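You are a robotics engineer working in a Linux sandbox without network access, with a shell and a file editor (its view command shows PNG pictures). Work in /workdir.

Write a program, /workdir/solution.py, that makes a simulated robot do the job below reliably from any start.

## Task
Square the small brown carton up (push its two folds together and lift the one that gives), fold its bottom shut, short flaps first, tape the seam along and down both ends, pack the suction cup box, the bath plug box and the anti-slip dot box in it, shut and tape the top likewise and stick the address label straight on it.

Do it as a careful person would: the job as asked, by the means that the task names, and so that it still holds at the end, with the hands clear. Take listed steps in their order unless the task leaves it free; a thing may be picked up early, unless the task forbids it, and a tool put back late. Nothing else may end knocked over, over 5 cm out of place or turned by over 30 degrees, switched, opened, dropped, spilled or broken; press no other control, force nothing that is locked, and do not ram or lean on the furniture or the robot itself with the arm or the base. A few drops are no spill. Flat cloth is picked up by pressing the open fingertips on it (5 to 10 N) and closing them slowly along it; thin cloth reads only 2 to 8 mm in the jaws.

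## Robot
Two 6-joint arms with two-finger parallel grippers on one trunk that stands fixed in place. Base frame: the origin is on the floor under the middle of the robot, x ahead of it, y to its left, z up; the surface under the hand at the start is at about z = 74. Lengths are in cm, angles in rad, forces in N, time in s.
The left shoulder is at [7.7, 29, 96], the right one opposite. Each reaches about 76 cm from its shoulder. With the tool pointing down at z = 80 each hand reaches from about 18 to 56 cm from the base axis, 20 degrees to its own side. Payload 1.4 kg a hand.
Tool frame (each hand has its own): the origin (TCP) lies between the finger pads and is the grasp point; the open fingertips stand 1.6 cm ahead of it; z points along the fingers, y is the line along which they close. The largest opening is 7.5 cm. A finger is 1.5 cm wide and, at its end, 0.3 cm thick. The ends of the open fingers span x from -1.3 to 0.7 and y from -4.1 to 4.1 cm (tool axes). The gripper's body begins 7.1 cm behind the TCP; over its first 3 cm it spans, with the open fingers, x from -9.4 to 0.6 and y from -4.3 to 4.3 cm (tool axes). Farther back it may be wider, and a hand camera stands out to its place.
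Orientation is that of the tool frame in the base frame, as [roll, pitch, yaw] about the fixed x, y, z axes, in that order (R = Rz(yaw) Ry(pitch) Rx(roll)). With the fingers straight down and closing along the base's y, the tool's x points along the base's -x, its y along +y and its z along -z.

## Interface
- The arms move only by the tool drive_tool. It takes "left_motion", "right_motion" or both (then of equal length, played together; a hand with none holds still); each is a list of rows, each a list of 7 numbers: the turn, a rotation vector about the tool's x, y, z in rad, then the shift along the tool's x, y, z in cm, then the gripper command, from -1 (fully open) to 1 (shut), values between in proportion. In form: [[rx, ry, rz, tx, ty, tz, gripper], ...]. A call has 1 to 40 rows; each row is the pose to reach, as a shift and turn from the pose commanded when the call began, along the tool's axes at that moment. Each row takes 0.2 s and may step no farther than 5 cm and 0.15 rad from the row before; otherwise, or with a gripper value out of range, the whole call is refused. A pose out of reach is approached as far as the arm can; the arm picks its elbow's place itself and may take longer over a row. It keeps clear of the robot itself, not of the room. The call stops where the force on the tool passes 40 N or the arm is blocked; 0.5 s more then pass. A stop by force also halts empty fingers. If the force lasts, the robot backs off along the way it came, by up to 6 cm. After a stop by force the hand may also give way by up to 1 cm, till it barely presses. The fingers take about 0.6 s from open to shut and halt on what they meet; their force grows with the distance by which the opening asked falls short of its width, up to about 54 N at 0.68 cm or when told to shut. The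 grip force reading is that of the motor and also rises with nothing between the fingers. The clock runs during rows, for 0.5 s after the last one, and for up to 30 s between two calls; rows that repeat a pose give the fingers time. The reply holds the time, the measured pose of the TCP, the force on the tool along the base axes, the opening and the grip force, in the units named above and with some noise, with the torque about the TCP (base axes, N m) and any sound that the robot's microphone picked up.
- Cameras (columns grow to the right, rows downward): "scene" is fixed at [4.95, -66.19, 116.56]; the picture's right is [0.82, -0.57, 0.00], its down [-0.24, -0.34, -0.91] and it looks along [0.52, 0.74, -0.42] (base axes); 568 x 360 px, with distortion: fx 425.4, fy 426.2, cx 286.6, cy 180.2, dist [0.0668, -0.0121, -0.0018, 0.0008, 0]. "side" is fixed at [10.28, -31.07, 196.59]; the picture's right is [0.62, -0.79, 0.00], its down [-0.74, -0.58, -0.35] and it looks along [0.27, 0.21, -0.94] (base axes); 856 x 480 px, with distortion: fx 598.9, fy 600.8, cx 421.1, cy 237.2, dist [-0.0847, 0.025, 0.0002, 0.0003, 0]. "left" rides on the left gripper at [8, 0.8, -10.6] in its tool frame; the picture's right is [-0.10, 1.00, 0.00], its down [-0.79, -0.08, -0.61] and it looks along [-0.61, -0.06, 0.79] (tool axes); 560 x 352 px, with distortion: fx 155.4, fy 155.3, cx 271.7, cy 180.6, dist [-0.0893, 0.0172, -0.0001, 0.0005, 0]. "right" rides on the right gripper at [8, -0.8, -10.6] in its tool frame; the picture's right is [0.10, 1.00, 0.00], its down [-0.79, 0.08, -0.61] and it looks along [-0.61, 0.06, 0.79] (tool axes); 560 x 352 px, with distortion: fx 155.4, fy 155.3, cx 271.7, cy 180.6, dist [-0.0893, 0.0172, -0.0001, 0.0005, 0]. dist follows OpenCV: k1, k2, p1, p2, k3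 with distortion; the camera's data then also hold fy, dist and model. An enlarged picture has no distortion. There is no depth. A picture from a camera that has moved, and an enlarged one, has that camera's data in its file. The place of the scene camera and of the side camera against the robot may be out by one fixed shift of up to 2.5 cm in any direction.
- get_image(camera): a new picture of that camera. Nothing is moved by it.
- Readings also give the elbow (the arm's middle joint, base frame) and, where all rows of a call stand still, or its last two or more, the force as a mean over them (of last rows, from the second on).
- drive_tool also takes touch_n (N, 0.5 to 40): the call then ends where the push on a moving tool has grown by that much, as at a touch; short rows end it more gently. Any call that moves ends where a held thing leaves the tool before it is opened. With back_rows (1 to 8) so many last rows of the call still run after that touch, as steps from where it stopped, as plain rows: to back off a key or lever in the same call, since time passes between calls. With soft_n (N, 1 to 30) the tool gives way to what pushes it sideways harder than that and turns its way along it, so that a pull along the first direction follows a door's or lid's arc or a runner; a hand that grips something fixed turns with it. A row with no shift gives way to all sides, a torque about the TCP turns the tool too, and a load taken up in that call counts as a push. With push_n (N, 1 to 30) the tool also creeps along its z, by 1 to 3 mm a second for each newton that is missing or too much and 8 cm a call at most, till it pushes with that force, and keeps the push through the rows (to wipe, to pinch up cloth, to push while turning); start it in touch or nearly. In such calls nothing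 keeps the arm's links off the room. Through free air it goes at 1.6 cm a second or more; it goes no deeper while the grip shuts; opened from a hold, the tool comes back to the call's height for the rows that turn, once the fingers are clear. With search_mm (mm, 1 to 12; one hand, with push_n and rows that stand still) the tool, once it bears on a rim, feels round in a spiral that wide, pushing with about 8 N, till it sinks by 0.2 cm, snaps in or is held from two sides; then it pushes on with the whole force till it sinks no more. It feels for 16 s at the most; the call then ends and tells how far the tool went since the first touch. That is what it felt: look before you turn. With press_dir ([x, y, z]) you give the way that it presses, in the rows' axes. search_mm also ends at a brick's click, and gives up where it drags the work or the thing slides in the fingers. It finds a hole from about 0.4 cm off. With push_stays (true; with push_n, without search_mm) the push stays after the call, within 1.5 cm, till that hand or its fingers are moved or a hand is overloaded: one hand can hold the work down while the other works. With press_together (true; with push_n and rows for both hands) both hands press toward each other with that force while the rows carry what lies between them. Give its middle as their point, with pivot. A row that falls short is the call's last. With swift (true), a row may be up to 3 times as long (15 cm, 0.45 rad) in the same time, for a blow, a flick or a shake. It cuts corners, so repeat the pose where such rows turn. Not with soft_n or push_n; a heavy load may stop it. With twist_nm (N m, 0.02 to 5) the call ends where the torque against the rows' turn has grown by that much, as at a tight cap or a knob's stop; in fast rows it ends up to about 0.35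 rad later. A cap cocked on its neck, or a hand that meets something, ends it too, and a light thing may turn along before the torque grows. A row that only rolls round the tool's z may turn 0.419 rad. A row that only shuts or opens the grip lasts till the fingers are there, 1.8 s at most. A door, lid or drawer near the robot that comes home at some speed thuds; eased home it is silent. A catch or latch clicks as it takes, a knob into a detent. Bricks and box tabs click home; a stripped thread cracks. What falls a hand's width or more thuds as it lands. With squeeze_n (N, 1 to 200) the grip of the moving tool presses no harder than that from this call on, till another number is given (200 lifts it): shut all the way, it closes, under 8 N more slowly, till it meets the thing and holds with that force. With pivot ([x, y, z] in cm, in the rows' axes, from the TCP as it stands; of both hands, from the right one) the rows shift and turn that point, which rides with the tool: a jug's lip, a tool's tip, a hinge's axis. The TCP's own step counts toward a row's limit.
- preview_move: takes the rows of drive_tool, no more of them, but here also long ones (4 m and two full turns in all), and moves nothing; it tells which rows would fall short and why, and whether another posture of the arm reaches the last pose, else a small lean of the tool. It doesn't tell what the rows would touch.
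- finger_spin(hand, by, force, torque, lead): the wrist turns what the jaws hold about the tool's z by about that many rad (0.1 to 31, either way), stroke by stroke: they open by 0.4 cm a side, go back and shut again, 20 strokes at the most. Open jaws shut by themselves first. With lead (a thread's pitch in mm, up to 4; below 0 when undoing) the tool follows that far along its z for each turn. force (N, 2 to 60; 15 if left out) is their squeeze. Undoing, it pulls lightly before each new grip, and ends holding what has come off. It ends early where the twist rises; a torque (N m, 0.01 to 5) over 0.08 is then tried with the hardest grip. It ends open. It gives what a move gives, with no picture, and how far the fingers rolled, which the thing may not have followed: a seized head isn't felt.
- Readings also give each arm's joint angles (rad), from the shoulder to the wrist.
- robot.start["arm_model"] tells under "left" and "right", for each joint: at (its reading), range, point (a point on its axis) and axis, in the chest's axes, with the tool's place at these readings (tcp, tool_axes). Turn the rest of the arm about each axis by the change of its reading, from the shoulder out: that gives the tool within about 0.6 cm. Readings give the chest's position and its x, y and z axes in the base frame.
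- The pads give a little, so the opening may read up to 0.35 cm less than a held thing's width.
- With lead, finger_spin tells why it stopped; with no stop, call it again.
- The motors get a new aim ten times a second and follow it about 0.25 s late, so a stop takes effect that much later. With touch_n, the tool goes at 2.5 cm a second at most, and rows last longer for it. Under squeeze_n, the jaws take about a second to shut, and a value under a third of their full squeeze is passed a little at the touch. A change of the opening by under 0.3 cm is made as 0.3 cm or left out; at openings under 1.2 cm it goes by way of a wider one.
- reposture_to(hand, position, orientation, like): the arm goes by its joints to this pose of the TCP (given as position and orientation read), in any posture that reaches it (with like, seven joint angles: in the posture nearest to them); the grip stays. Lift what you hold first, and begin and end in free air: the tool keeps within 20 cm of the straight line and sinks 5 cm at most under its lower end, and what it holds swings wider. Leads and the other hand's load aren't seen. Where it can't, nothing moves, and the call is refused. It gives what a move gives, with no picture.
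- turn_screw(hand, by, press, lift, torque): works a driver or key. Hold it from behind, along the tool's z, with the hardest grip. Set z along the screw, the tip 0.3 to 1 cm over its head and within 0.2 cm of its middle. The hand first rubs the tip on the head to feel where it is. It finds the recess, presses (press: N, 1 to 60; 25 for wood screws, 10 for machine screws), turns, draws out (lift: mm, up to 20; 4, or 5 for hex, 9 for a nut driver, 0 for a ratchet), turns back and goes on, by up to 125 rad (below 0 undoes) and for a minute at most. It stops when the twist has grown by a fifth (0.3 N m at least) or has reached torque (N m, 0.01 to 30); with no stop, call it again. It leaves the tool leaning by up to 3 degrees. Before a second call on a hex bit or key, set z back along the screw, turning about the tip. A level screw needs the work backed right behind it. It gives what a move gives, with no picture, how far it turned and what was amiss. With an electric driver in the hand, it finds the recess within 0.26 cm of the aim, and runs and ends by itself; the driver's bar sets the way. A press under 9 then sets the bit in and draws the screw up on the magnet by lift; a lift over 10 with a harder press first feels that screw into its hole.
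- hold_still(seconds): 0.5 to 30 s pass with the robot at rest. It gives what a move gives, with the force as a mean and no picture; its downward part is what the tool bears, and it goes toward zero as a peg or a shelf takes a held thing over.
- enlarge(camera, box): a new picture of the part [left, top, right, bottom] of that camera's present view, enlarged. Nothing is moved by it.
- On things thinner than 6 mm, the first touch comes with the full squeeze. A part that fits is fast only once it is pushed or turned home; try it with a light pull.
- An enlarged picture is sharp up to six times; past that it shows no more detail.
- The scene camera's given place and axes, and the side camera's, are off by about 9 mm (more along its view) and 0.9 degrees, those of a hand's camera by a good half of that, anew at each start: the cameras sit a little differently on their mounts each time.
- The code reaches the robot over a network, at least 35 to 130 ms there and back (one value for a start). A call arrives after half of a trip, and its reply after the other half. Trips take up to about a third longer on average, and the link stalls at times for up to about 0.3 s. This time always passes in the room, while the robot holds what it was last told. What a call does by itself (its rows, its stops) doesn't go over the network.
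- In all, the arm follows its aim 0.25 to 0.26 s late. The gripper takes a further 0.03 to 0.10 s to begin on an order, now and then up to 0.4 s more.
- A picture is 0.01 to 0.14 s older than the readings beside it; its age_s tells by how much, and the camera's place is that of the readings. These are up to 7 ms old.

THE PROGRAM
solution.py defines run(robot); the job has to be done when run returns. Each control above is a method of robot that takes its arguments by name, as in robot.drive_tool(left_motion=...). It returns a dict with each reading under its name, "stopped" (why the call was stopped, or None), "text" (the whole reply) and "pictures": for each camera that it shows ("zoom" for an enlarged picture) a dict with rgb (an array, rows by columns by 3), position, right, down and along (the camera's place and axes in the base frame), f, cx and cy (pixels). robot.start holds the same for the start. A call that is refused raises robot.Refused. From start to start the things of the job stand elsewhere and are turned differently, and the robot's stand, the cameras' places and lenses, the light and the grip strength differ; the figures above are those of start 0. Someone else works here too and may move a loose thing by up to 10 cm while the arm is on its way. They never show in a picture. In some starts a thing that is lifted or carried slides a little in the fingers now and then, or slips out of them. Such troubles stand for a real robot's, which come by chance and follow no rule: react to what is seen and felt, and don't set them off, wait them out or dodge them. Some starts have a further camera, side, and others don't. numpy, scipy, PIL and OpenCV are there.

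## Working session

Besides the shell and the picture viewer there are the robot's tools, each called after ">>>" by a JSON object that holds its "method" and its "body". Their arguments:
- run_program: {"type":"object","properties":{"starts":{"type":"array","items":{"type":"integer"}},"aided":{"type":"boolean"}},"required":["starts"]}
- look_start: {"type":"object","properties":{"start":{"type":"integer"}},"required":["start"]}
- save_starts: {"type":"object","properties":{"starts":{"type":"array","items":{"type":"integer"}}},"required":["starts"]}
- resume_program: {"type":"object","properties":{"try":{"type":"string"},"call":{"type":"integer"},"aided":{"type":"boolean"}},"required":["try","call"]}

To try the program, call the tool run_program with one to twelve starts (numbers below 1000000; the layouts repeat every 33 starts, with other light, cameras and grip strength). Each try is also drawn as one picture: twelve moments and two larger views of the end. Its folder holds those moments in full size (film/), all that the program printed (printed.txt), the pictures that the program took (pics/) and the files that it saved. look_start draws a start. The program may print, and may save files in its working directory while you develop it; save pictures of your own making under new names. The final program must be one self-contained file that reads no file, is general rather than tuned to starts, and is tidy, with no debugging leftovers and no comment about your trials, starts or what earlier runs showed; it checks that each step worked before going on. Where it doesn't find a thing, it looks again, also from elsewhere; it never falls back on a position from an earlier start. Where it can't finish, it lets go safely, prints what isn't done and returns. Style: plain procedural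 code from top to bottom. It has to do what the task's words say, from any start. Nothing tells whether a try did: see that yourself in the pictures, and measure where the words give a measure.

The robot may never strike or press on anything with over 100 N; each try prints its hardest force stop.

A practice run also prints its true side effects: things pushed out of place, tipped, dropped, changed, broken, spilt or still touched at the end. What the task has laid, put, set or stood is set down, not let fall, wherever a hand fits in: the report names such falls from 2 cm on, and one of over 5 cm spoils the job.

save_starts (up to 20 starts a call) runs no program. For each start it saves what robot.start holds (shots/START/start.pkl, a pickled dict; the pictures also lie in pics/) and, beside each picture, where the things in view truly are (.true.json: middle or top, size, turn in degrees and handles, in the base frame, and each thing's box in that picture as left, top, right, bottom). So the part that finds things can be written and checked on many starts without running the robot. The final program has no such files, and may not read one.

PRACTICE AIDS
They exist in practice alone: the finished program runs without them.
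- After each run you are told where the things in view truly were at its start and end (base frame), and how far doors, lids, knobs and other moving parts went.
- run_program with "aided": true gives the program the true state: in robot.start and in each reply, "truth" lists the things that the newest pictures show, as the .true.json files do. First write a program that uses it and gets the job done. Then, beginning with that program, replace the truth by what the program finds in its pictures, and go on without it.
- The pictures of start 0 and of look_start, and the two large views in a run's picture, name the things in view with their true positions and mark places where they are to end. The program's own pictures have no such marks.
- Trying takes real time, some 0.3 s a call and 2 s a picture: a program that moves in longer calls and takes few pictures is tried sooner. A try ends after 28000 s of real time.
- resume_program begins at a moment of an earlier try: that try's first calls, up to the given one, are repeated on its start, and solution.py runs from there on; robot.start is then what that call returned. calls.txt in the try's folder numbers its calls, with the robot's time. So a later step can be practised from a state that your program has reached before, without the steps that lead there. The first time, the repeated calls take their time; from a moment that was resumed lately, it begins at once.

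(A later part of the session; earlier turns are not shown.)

View /workdir/v/m.jpg

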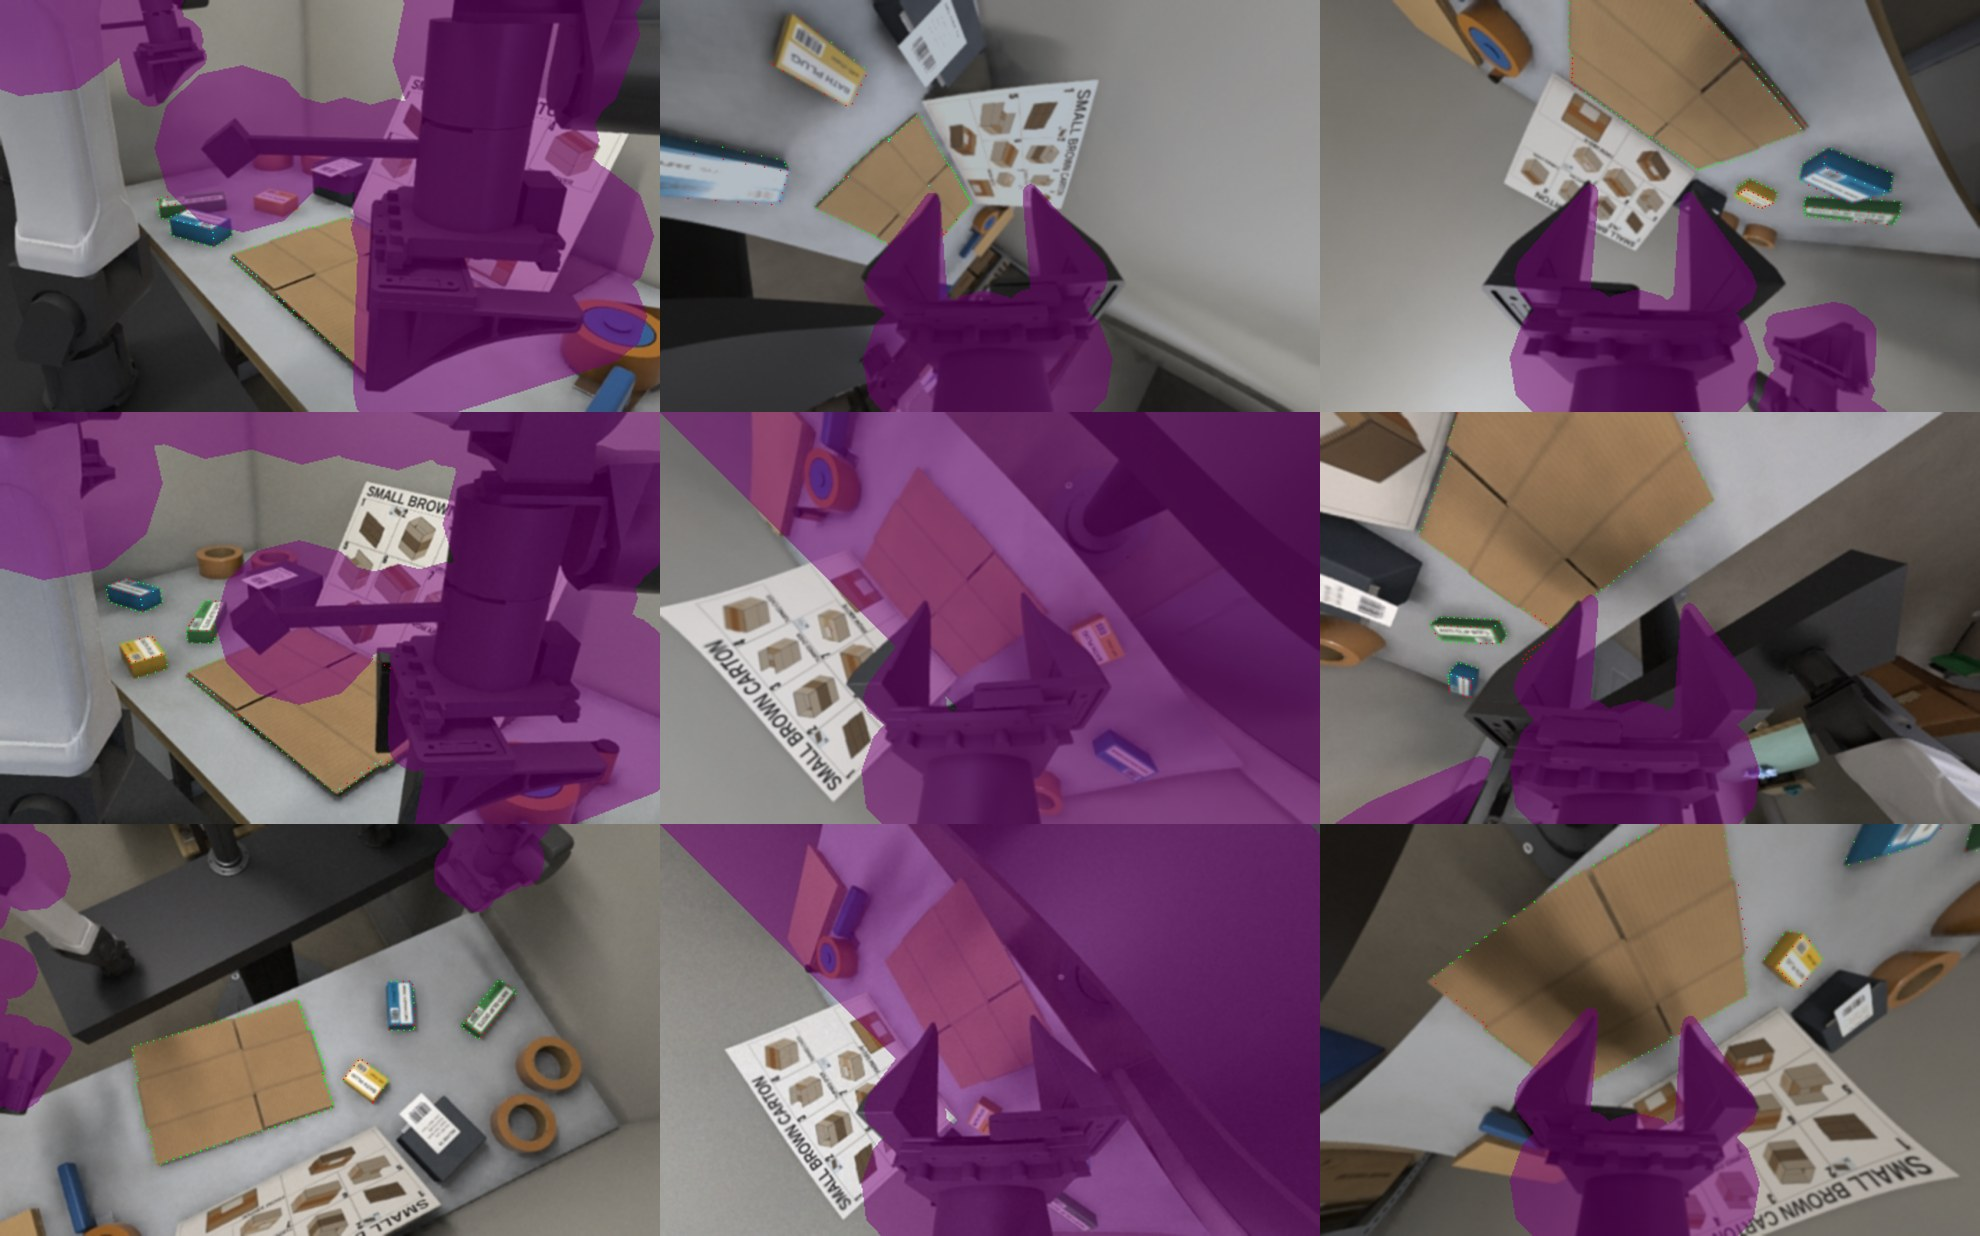

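```bash
cd /workdir && ls && wc -l src/*.py dev.py exp/*.py && cat src/00_base.py
```

```text
a.py
b.py
calib.py
dev.py
dry.py
dump.py
exp
fitk.py
k1.py
k10.py
k11.py
k12.py
k2.py
k3.py
k4.py
k5.py
k6.py
k7.py
k8.py
k9.py
m.py
pics
r.py
runs
shots
solution.py
src
start0
top.py
v
vis.py
   271 src/00_base.py
    33 src/10_carton.py
   180 src/20_clear.py
   216 src/30_sight.py
    36 src/35_things.py
   153 src/40_fold.py
    79 src/50_turn.py
    79 src/60_tape.py
   147 dev.py
    40 exp/_fold.py
    17 exp/_gun.py
    21 exp/c1.py
    26 exp/e1.py
    28 exp/e2.py
    18 exp/e3.py
    14 exp/e4.py
    20 exp/e5.py
    21 exp/e6.py
    28 exp/e7.py
    23 exp/e8.py
    22 exp/e9.py
    20 exp/f1.py
    14 exp/f2.py
     7 exp/f3.py
     5 exp/f4.py
    18 exp/g1.py
    45 exp/g2.py
    49 exp/g3.py
    42 exp/g4.py
    17 exp/h1.py
    20 exp/p1.py
    29 exp/s1.py
    34 exp/s2.py
    33 exp/s3.py
    21 exp/s4.py
    31 exp/s5.py
    32 exp/t1.py
    26 exp/t2.py
  1915 total
"""Erect, tape, pack, shut and label a small carton with two arms."""
import math

import cv2
import numpy as np
from scipy.optimize import least_squares
from scipy.spatial.transform import Rotation

HANDS = ("left", "right")
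OPEN, SHUT = -1.0, 1.0
UP = np.array([0.0, 0.0, 1.0])
S = {}  # all that is known about the robot and the room in this run


class Failed(Exception):
    """A step could not be done."""


# ---------------------------------------------------------------- geometry

def vec(*values):
    return np.array(values, float)


def unit(v):
    v = np.asarray(v, float)
    return v / np.linalg.norm(v)


def cross(a, b):
    return np.array([a[1] * b[2] - a[2] * b[1], a[2] * b[0] - a[0] * b[2], a[0] * b[1] - a[1] * b[0]])


def wrap(angle, period=360.0):
    return (angle + period / 2) % period - period / 2


def turn(axis, degrees):
    """Rotation matrix about an axis."""
    return cv2.Rodrigues(unit(axis) * math.radians(degrees))[0]


def rotvec(R):
    return Rotation.from_matrix(R).as_rotvec()


def frame(R=None, p=(0, 0, 0)):
    T = np.eye(4)
    if R is not None:
        T[:3, :3] = R
    T[:3, 3] = p
    return T


def inv(T):
    return frame(T[:3, :3].T, -T[:3, :3].T @ T[:3, 3])


def at(T, points):
    return np.asarray(points, float) @ T[:3, :3].T + T[:3, 3]


def shifted(T, by):
    return frame(T[:3, :3], T[:3, 3] + by)


def turned(T, point, axis, degrees):
    R = turn(axis, degrees)
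    return frame(R @ T[:3, :3], point + R @ (T[:3, 3] - point))


def blend(A, B, t):
    R = A[:3, :3] @ cv2.Rodrigues(rotvec(A[:3, :3].T @ B[:3, :3]) * t)[0]
    return frame(R, A[:3, 3] + t * (B[:3, 3] - A[:3, 3]))


def apart(A, B):
    """Distance in cm and angle in rad between two poses."""
    c = (np.trace(A[:3, :3].T @ B[:3, :3]) - 1) / 2
    return np.linalg.norm(A[:3, 3] - B[:3, 3]), math.acos(min(1.0, max(-1.0, c)))


def tool(point, z, x, local=(0, 0, 0)):
    """Tool pose with the fingers along z, its x axis toward x and the tool's point `local` at `point`."""
    z = unit(z)
    x = unit(np.asarray(x, float) - z * (z @ np.asarray(x, float)))
    R = np.column_stack([x, cross(z, x), z])
    return frame(R, np.asarray(point, float) - R @ np.asarray(local, float))


# ---------------------------------------------------------------- the arms

ARM_BASE = {"left": vec(6, 30, 96), "right": vec(6, -30, 96)}
UPPER_ARM, FOREARM, WRIST_LINK = 26.4, 25.23, 7.4
WRIST = vec(-4.4, 0, -16.63)
TIP = vec(0, 0, 1.6)
STIFFNESS = vec(76, 76, 80, 12.5, 10.3, 10)  # N m a rad
JOINT_PLAY = np.radians([0.22, 0.7, 0.7, 0.6, 0.5, 0.45])  # by so much a joint trails its command
JOINT_LOW = vec(-2.55, -1.536, 0.035, -1.536, -1.536, -2.059)
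JOINT_HIGH = vec(2.55, 2.059, 3.054, 1.536, 1.536, 2.059)


def joints(hand, T):
    """Joint angles (heading, shoulder, elbow, pitch, side tilt, roll) for a tool pose, or None."""
    w = T[:3, :3] @ WRIST + T[:3, 3] - ARM_BASE[hand]
    heading = math.atan2(w[1], w[0])
    out = vec(math.cos(heading), math.sin(heading), 0)
    side = vec(-out[1], out[0], 0)
    z = T[:3, 2]
    tilt = math.asin(min(1.0, max(-1.0, z @ side)))
    slope = math.atan2(z[2], z @ out)
    r = w @ out - 2.0 - WRIST_LINK * math.cos(slope)
    h = w[2] - WRIST_LINK * math.sin(slope)
    d = math.hypot(r, h)
    c = (d * d - UPPER_ARM ** 2 - FOREARM ** 2) / (2 * UPPER_ARM * FOREARM)
    if abs(c) > 1:
        return None
    bend = math.acos(c)
    rise = math.atan2(h, r) + math.atan2(FOREARM * math.sin(bend), UPPER_ARM + FOREARM * math.cos(bend))
    shoulder = math.pi / 2 - rise
    elbow = 1.811 - shoulder - (rise - bend)
    pitch = wrap(math.pi / 2 - shoulder - elbow - slope, 2 * math.pi)
    x0 = out * math.sin(slope) - UP * math.cos(slope)
    roll = math.atan2(T[:3, 0] @ cross(z, x0), T[:3, 0] @ x0)
    return vec(heading, shoulder, elbow, pitch, tilt, roll)


def reached(hand, T):
    q = joints(hand, T)
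    if q is None:
        raise Failed("a pose is out of the %s arm's reach" % hand)
    return q


def arm_chain(hand, q):
    """Tool pose and the points shoulder, elbow, pitch joint and wrist for joint angles."""
    out = vec(math.cos(q[0]), math.sin(q[0]), 0)
    side = vec(-out[1], out[0], 0)
    slopes = (math.pi / 2 - q[1], 1.811 - q[1] - q[2], math.pi / 2 - q[1] - q[2] - q[3])
    points = [ARM_BASE[hand] + 2.0 * out]
    for length, slope in zip((UPPER_ARM, FOREARM, WRIST_LINK), slopes):
        d = out * math.cos(slope) + UP * math.sin(slope)
        points.append(points[-1] + length * d)
    z = d * math.cos(q[4]) + side * math.sin(q[4])
    x0 = out * math.sin(slope) - UP * math.cos(slope)
    return tool(points[-1], z, x0 * math.cos(q[5]) + cross(z, x0) * math.sin(q[5]), WRIST), points


def slack(hand, T):
    """How far, in rad, the arm stays from its limits at a tool pose; negative when out of reach."""
    q = joints(hand, T)
    if q is None:
        return -1.0
    return float(min((q - JOINT_LOW).min(), (JOINT_HIGH - q).min(), q[2] - 0.45, 2.9 - q[2]))


def bearing(hand, T, force, point=TIP, torque=(0, 0, 0)):
    """The pose to command so that the soft arm stands at T while its `point` pushes with `force` (N)."""
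    q = reached(hand, T)
    load = np.zeros(6)
    for i in range(6):
        U = arm_chain(hand, q + 1e-4 * np.eye(6)[i])[0]
        spin = U[:3, :3] @ T[:3, :3].T
        load[i] = (at(U, point) - at(T, point)) @ force / 1e-2 + vec(spin[2, 1], spin[0, 2], spin[1, 0]) @ torque / 1e-4
    return arm_chain(hand, np.clip(q + load / STIFFNESS, JOINT_LOW + 0.01, JOINT_HIGH - 0.01))[0]


def note(reply):
    """Keep the readings of a reply."""
    for hand in HANDS:
        if hand + "_position" in reply:
            R = Rotation.from_euler("xyz", reply[hand + "_orientation"]).as_matrix()
            S["pose"][hand] = frame(R, reply[hand + "_position"])
            S["force"][hand] = np.array(reply[hand + "_ft_force"], float)
            S["gap"][hand] = float(reply[hand + "_finger_gap"])
    return reply


def gap_command(cm):
    return 1.0 - 2.0 * min(max(cm, 0.0), 7.5) / 7.5


def line(A, B, cm=2.5, rad=0.11, least=1):
    """Poses from A (left out) to B in even steps."""
    d, a = apart(A, B)
    n = max(least, math.ceil(d / cm - 1e-6), math.ceil(a / rad - 1e-6))
    return [blend(A, B, (i + 1) / n) for i in range(n)]


def through(start, poses, cm=2.5, rad=0.11):
    path = []
    for T in poses:
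        path += line(path[-1] if path else start, T, cm, rad)
    return path


def ahead_of_friction(hand, path):
    """The poses to command for a path: each joint is led by as much as its friction makes it trail."""
    sent, last = [], joints(hand, S["aim"][hand])
    for T in path:
        q = joints(hand, T)
        if q is not None and last is not None:
            S["lead"][hand] = np.clip(S["lead"][hand] + 4 * (q - last) / JOINT_PLAY, -1, 1)
            T = arm_chain(hand, np.clip(q + S["lead"][hand] * S["play"][hand], JOINT_LOW + 0.005, JOINT_HIGH - 0.005))[0]
        sent.append(T)
        last = q
    return sent


def drive(robot, paths, grips=None, **options):
    """Play lists of tool poses, one a row, given in the base frame for one hand or both."""
    S["grip"].update(grips or {})
    count = max(len(p) for p in paths.values())
    rows = {hand: [S["sent"][hand]] for hand in paths}
    for poses in zip(*[ahead_of_friction(hand, path + path[-1:] * (count - len(path))) for hand, path in paths.items()]):
        parts = max(len(line(rows[hand][-1], T, 4.9, 0.148)) for hand, T in zip(paths, poses))
        for hand, T in zip(paths, poses):
            rows[hand] += line(rows[hand][-1], T, 4.9, 0.148, parts)
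    for first in range(1, len(rows[hand]), 40):
        motions = {}
        for hand in paths:
            steps = [inv(S["sent"][hand]) @ T for T in rows[hand][first:first + 40]]
            motions[hand + "_motion"] = [[float(v) for v in (*rotvec(D[:3, :3]), *D[:3, 3], S["grip"][hand])] for D in steps]
        reply = note(robot.drive_tool(**motions, **options))
        cut_short = reply["stopped"] or "out of reach" in reply["text"]
        for hand in paths:
            S["aim"][hand] = S["pose"][hand].copy() if cut_short else paths[hand][-1]
            S["sent"][hand] = S["pose"][hand].copy() if cut_short else rows[hand][:first + 40][-1]
            S["lead"][hand] *= not cut_short
        if cut_short:
            break
    return reply


def move(robot, hand, *poses, cm=2.5, rad=0.11, grip=None, **options):
    path = through(S["aim"][hand], poses, cm, rad)
    return drive(robot, {hand: path}, None if grip is None else {hand: grip}, **options)


def move_both(robot, left, right, cm=2.5, rad=0.11, **options):
    """Take both hands through their lists of poses in step."""
    paths = {hand: [S["aim"][hand]] for hand in HANDS}
    for goals in zip(left, right):
        count = max(len(line(paths[hand][-1], T, cm, rad)) for hand, T in zip(HANDS, goals))
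        for hand, T in zip(HANDS, goals):
            paths[hand] += line(paths[hand][-1], T, cm, rad, count)
    return drive(robot, {hand: path[1:] for hand, path in paths.items()}, **options)


def set_grip(robot, hand, value, rows=3, **options):
    return drive(robot, {hand: [S["aim"][hand]] * rows}, {hand: value}, **options)


def joint_path(hand, A, B, cm=4.0, rad=0.14):
    """Poses from A to B along a straight line in joint space."""
    a, b = reached(hand, A), reached(hand, B)
    n = 1
    while True:
        path = [arm_chain(hand, a + (b - a) * (i + 1) / n)[0] for i in range(n)]
        steps = np.array([apart(P, Q) for P, Q in zip([A] + path, path)])
        worst = max(steps[:, 0].max() / cm, steps[:, 1].max() / rad)
        if worst <= 1:
            return path
        n = max(n + 1, int(n * worst))


def begin(robot):
    S.clear()
    S.update(pose={}, force={}, gap={}, load={}, room={}, things={}, grip={hand: OPEN for hand in HANDS})
    note(robot.start)
    S.update(aim=dict(S["pose"]), sent=dict(S["pose"]), lead={hand: np.zeros(6) for hand in HANDS}, play=dict.fromkeys(HANDS, JOINT_PLAY))
```

```bash
cd /workdir && cat src/10_carton.py src/20_clear.py
```

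```text
# ---------------------------------------------------------------- the carton
# Its frame: origin in the middle of the tube, z toward the top flaps, y toward the left wall, x toward the front wall.

LONG, WIDE, HIGH, FLAP, CARD = 22.0, 15.0, 10.1, 7.6, 0.35
SIDES = ("front", "right", "back", "left")
ENDS = {"bottom": -1, "top": 1}


def sin(degrees):
    return math.sin(math.radians(degrees))


def cos(degrees):
    return math.cos(math.radians(degrees))


def wall(side, theta):
    """Middle of a wall, its direction round the tube, its outward normal, half its length and half its height."""
    across = vec(-sin(theta), -cos(theta), 0)
    if side in ("front", "back"):
        sign = 1 if side == "front" else -1
        normal = vec(sign, 0, 0)
        return -sign * across * WIDE / 2 + normal * CARD / 2, vec(0, 1, 0), normal, LONG / 2, HIGH / 2
    sign = 1 if side == "left" else -1
    normal = sign * vec(-cos(theta), sin(theta), 0)
    return vec(0, sign * LONG / 2, 0) + normal * CARD / 2, across, normal, WIDE / 2, HIGH / 2 - CARD


def flap(side, end, theta, angle):
    """Middle of a flap's hinge, the hinge's direction, the flap's direction, its outward normal and half its width."""
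    middle, along, normal, half, high = wall(side, theta)
    out = UP * ENDS[end]
    return middle + out * high, along, out * cos(angle) - normal * sin(angle), normal * cos(angle) + out * sin(angle), half - 0.45
# ---------------------------------------------------------------- keeping clear
# A hand and its arm are a set of balls (x, y, z, radius); the things of the room are blocks (pose, half sizes).

FINGER_BALLS = np.repeat([  # y is counted outward from the pad
    (-0.4, 0.1, 1.35, 0.25), (0.35, 0.1, 1.35, 0.25), (0.2, 0.3, -1.0, 0.4), (-2.0, 0.25, -0.5, 0.4),
    (-3.7, 0.45, -2.6, 0.5), (-0.1, 0.7, -3.3, 0.7), (-5.5, 0.7, -4.0, 0.7), (-8.5, 0.9, -5.3, 0.9),
    (-0.5, 1.1, -5.4, 1.1), (-3.5, 1.1, -5.2, 1.1)], 2, axis=0)
FINGER_SIDES = np.tile((1, -1), len(FINGER_BALLS) // 2)
BODY_BALLS = np.array([(x, y, -8.3, 2.2) for x in (-1.2, -4.4, -7.6) for y in (-2.6, 0, 2.6)]
                      + [(-4.4, 0, z, 3.3) for z in (-12, -15.5, -19)]
                      + [(0.5, 0, -11.7, 1.0), (3, 0, -11.7, 1.0), (5.5, 0, -11.7, 1.0), (8.4, 0, -11.3, 2.9)])
LINK_BALLS = np.array([(0, 0, 1 - t, t, 3.8) for t in (0, 0.5, 1)]  # shares of shoulder, elbow, pitch joint and wrist
                      + [(0, 1 - t, t, 0, 4.0) for t in np.linspace(0, 0.85, 6)] + [(0.25, 0.75, 0, 0, 4.2)])
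TIPS, FINGERS = 8, len(FINGER_BALLS)  # so many of a hand's first balls are its fingertips and its fingers
ROBOT_BLOCKS = [(frame(None, (0, 0, 70)), vec(15.5, 42, 20)), (frame(None, (-4, 0, 110)), vec(12, 12, 40)),
                (frame(None, (6, 30, 95)), vec(6.5, 5.5, 6.5)), (frame(None, (6, -30, 95)), vec(6.5, 5.5, 6.5))]


def block(T, size):
    return T, np.asarray(size, float) / 2


def packed(blocks):
    return np.array([b[0][:3, :3] for b in blocks]), np.array([b[0][:3, 3] for b in blocks]), np.array([b[1] for b in blocks])


def room(*left_out):
    """All that a hand must keep clear of, but for the named things."""
    return packed(ROBOT_BLOCKS + [b for name, blocks in S["room"].items() if name not in left_out for b in blocks])


def balls_at(hand, q, gap, load=None):
    T, points = arm_chain(hand, q)
    own = np.vstack([FINGER_BALLS, BODY_BALLS] + ([] if load is None else [load]))
    own[:FINGERS, 1] = (own[:FINGERS, 1] + gap / 2) * FINGER_SIDES
    own[:, :3] = at(T, own[:, :3])
    return np.vstack([own, np.column_stack([LINK_BALLS[:, :4] @ np.array(points), LINK_BALLS[:, 4]])])


def balls(hand, T, gap=0.0, load=None):
    """Balls of a hand, its load and its arm in the base frame."""
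    return balls_at(hand, reached(hand, T), gap, load)


def distances(B, blocks):
    """Distance of each ball from the nearest of the packed blocks."""
    R, p, half = blocks
    d = np.abs((B[None, :, :3] - p[:, None]) @ R) - half[:, None]
    return (np.linalg.norm(np.maximum(d, 0), axis=2) + np.minimum(d.max(axis=2), 0)).min(axis=0) - B[:, 3]


def between(A, B):
    """Least distance between two sets of balls."""
    return float((np.linalg.norm(A[:, None, :3] - B[None, :, :3], axis=2) - A[:, None, 3] - B[None, :, 3]).min())


def carton_blocks(C, theta=90, flaps=None, without=None):
    """The carton's walls and flaps; flaps that are not named stand straight."""
    blocks = []
    for side in SIDES:
        middle, along, normal, half, high = wall(side, theta)
        blocks.append((C @ frame(np.column_stack([along, normal, cross(along, normal)]), middle), vec(half + CARD, CARD / 2, high)))
        for end in ENDS:
            hinge, along, out, normal, half = flap(side, end, theta, (flaps or {}).get((side, end), 0))
            if (side, end) != without:
                blocks.append((C @ frame(np.column_stack([along, out, cross(along, out)]), hinge + out * FLAP / 2), vec(half, FLAP / 2, CARD / 2)))
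    return blocks


def margin(hand, T, far, near=None, gap=0.0, touching=TIPS, load=None):
    """Room to spare at a pose in cm, where 0.1 rad to a joint's limit counts as 1 cm. The first balls may touch `near`."""
    spare = 10 * slack(hand, T)
    if spare < 0:
        return spare - 2
    B = balls(hand, T, gap, load)
    spare = min(spare, distances(B, far).min())
    return spare if near is None else min(spare, distances(B[touching:], near).min())


def leanings(most, rolls=range(0, 360, 30)):
    """Orientations of a tool that points down, leaning by up to `most` degrees."""
    found = []
    for lean in range(0, most + 1, 15):
        for way in range(0, 360, 30 if lean else 360):
            tilt = turn((cos(way), sin(way), 0), lean)
            found += [tilt @ tool((0, 0, 0), -UP, (cos(roll), sin(roll), 0))[:3, :3] for roll in rolls]
    return found


def tip_at(point, R, local=TIP):
    return frame(R, point - R @ local)


def other(hand):
    return HANDS[1 - HANDS.index(hand)]


def standing(hand):
    """Balls of a hand where it is now."""
    return balls(hand, S["pose"][hand], S["gap"][hand], S["load"].get(hand))


def spare_room(B, blocks, partner):
    """Distance of each ball from the blocks and from the other arm's balls."""
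    apart_from = (np.linalg.norm(B[:, None, :3] - partner[None, :, :3], axis=2) - partner[:, 3]).min(axis=1) - B[:, 3] - 1
    return np.minimum(distances(B, blocks), apart_from)


def free_way(hand, a, b, ends, gap, blocks, wanted=2.5):
    """Whether the straight way between two sets of joint angles keeps clear; less is asked near the tight `ends`."""
    load, partner = S["load"].get(hand), standing(other(hand))
    marks = [(B, spare_room(B, blocks, partner)) for B in (balls_at(hand, q, gap, load) for q in ends)]
    count = int(np.abs((b - a) * vec(50, 50, 40, 25, 20, 12)).sum() / 2.0) + 1
    for i in sorted(range(1, count + 1), key=lambda i: -(i & -i)):
        B = balls_at(hand, a + (b - a) * i / count, gap, load)
        need = np.min([had - 0.3 + 0.12 * np.linalg.norm(B[:, :3] - M[:, :3], axis=1) for M, had in marks], axis=0)
        if (spare_room(B, blocks, partner) < np.minimum(need, wanted)).any():
            return False
    return True


def within_limits(q, spare=0.02):
    return np.clip(q, JOINT_LOW + spare, JOINT_HIGH - spare)


def route(hand, start, goal, gap, blocks):
    """Joint angles on a free way from one pose to another: straight if it can be, else from two random trees."""
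    ends = [within_limits(reached(hand, T)) for T in (start, goal)]
    if free_way(hand, *ends, ends, gap, blocks):
        return ends
    dice = np.random.default_rng(0)
    trees = [[(q, None)] for q in ends]
    low, high = within_limits(vec(-1.6, -0.6, 0.6, -9, -1.3, -9), 0.08), within_limits(vec(1.6, 1.5, 2.7, 9, 1.3, 9), 0.08)
    for step in range(2500):
        tree, facing = trees[step % 2], trees[1 - step % 2]
        aim = dice.uniform(low, high) if step % 3 == 0 else np.clip(tree[dice.integers(len(tree))][0] + dice.normal(0, 0.3, 6), low, high)
        node = min(tree, key=lambda n: np.abs(n[0] - aim).sum())
        q = node[0] + (aim - node[0]) * min(1.0, dice.uniform(0.1, 0.5) / (np.abs(aim - node[0]).max() + 1e-9))
        if not free_way(hand, node[0], q, ends, gap, blocks):
            continue
        tree.append((q, node))
        meeting = min(facing, key=lambda n: np.abs(n[0] - q).sum())
        if free_way(hand, q, meeting[0], ends, gap, blocks):
            halves = [[], []]
            for half, node in zip(halves, (tree[-1], meeting)):
                while node:
                    half.append(node[0])
                    node = node[1]
            way = halves[step % 2][::-1] + halves[1 - step % 2]
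            kept = [0]
            while kept[-1] < len(way) - 1:
                i = kept[-1]
                kept.append(next(j for j in range(len(way) - 1, i, -1) if j == i + 1 or free_way(hand, way[i], way[j], ends, gap, blocks)))
            return [way[i] for i in kept]
    raise Failed("the %s hand finds no free way" % hand)


def withdraw(robot, hand, wanted=3.0):
    """Take a hand a short way off from what it is near, with its fingers as they are."""
    blocks, partner, gap = room(), standing(other(hand)), S["gap"][hand]
    start = within_limits(reached(hand, S["pose"][hand]))
    dice = np.random.default_rng(0)
    steps = dice.normal(0, 1, (1500, 6)) * np.linspace(0, 0.3, 1500)[:, None] * vec(0.5, 0.7, 1, 1, 0.6, 0.3)
    for step in sorted(steps, key=lambda d: np.abs(d * vec(3, 2, 1.5, 1, 1.5, 1)).sum()):
        q = within_limits(start + step, 0.05)
        if spare_room(balls_at(hand, q, gap, S["load"].get(hand)), blocks, partner).min() >= wanted and free_way(hand, start, q, [start], gap, blocks):
            return drive(robot, {hand: joint_path(hand, S["aim"][hand], arm_chain(hand, q)[0], 2.0, 0.1)})
    raise Failed("the %s hand finds no way out" % hand)


def travel(robot, hand, goal, grip=None, left_out=(), cm=4.0, rad=0.14):
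    """Take a hand to a pose through free air."""
    gap = S["gap"][hand] if grip is None else max(S["gap"][hand], (1 - grip) * 3.75)
    way = route(hand, S["aim"][hand], goal, gap, room(*left_out))
    poses = [S["aim"][hand]] + [arm_chain(hand, q)[0] for q in way[1:]]
    path = [T for A, B in zip(poses, poses[1:]) for T in joint_path(hand, A, B, cm, rad)]
    reply = drive(robot, {hand: path}, None if grip is None else {hand: grip})
    if apart(S["pose"][hand], poses[-1])[0] > 3.5:
        raise Failed("the %s hand was stopped on its way" % hand)
    return reply
```

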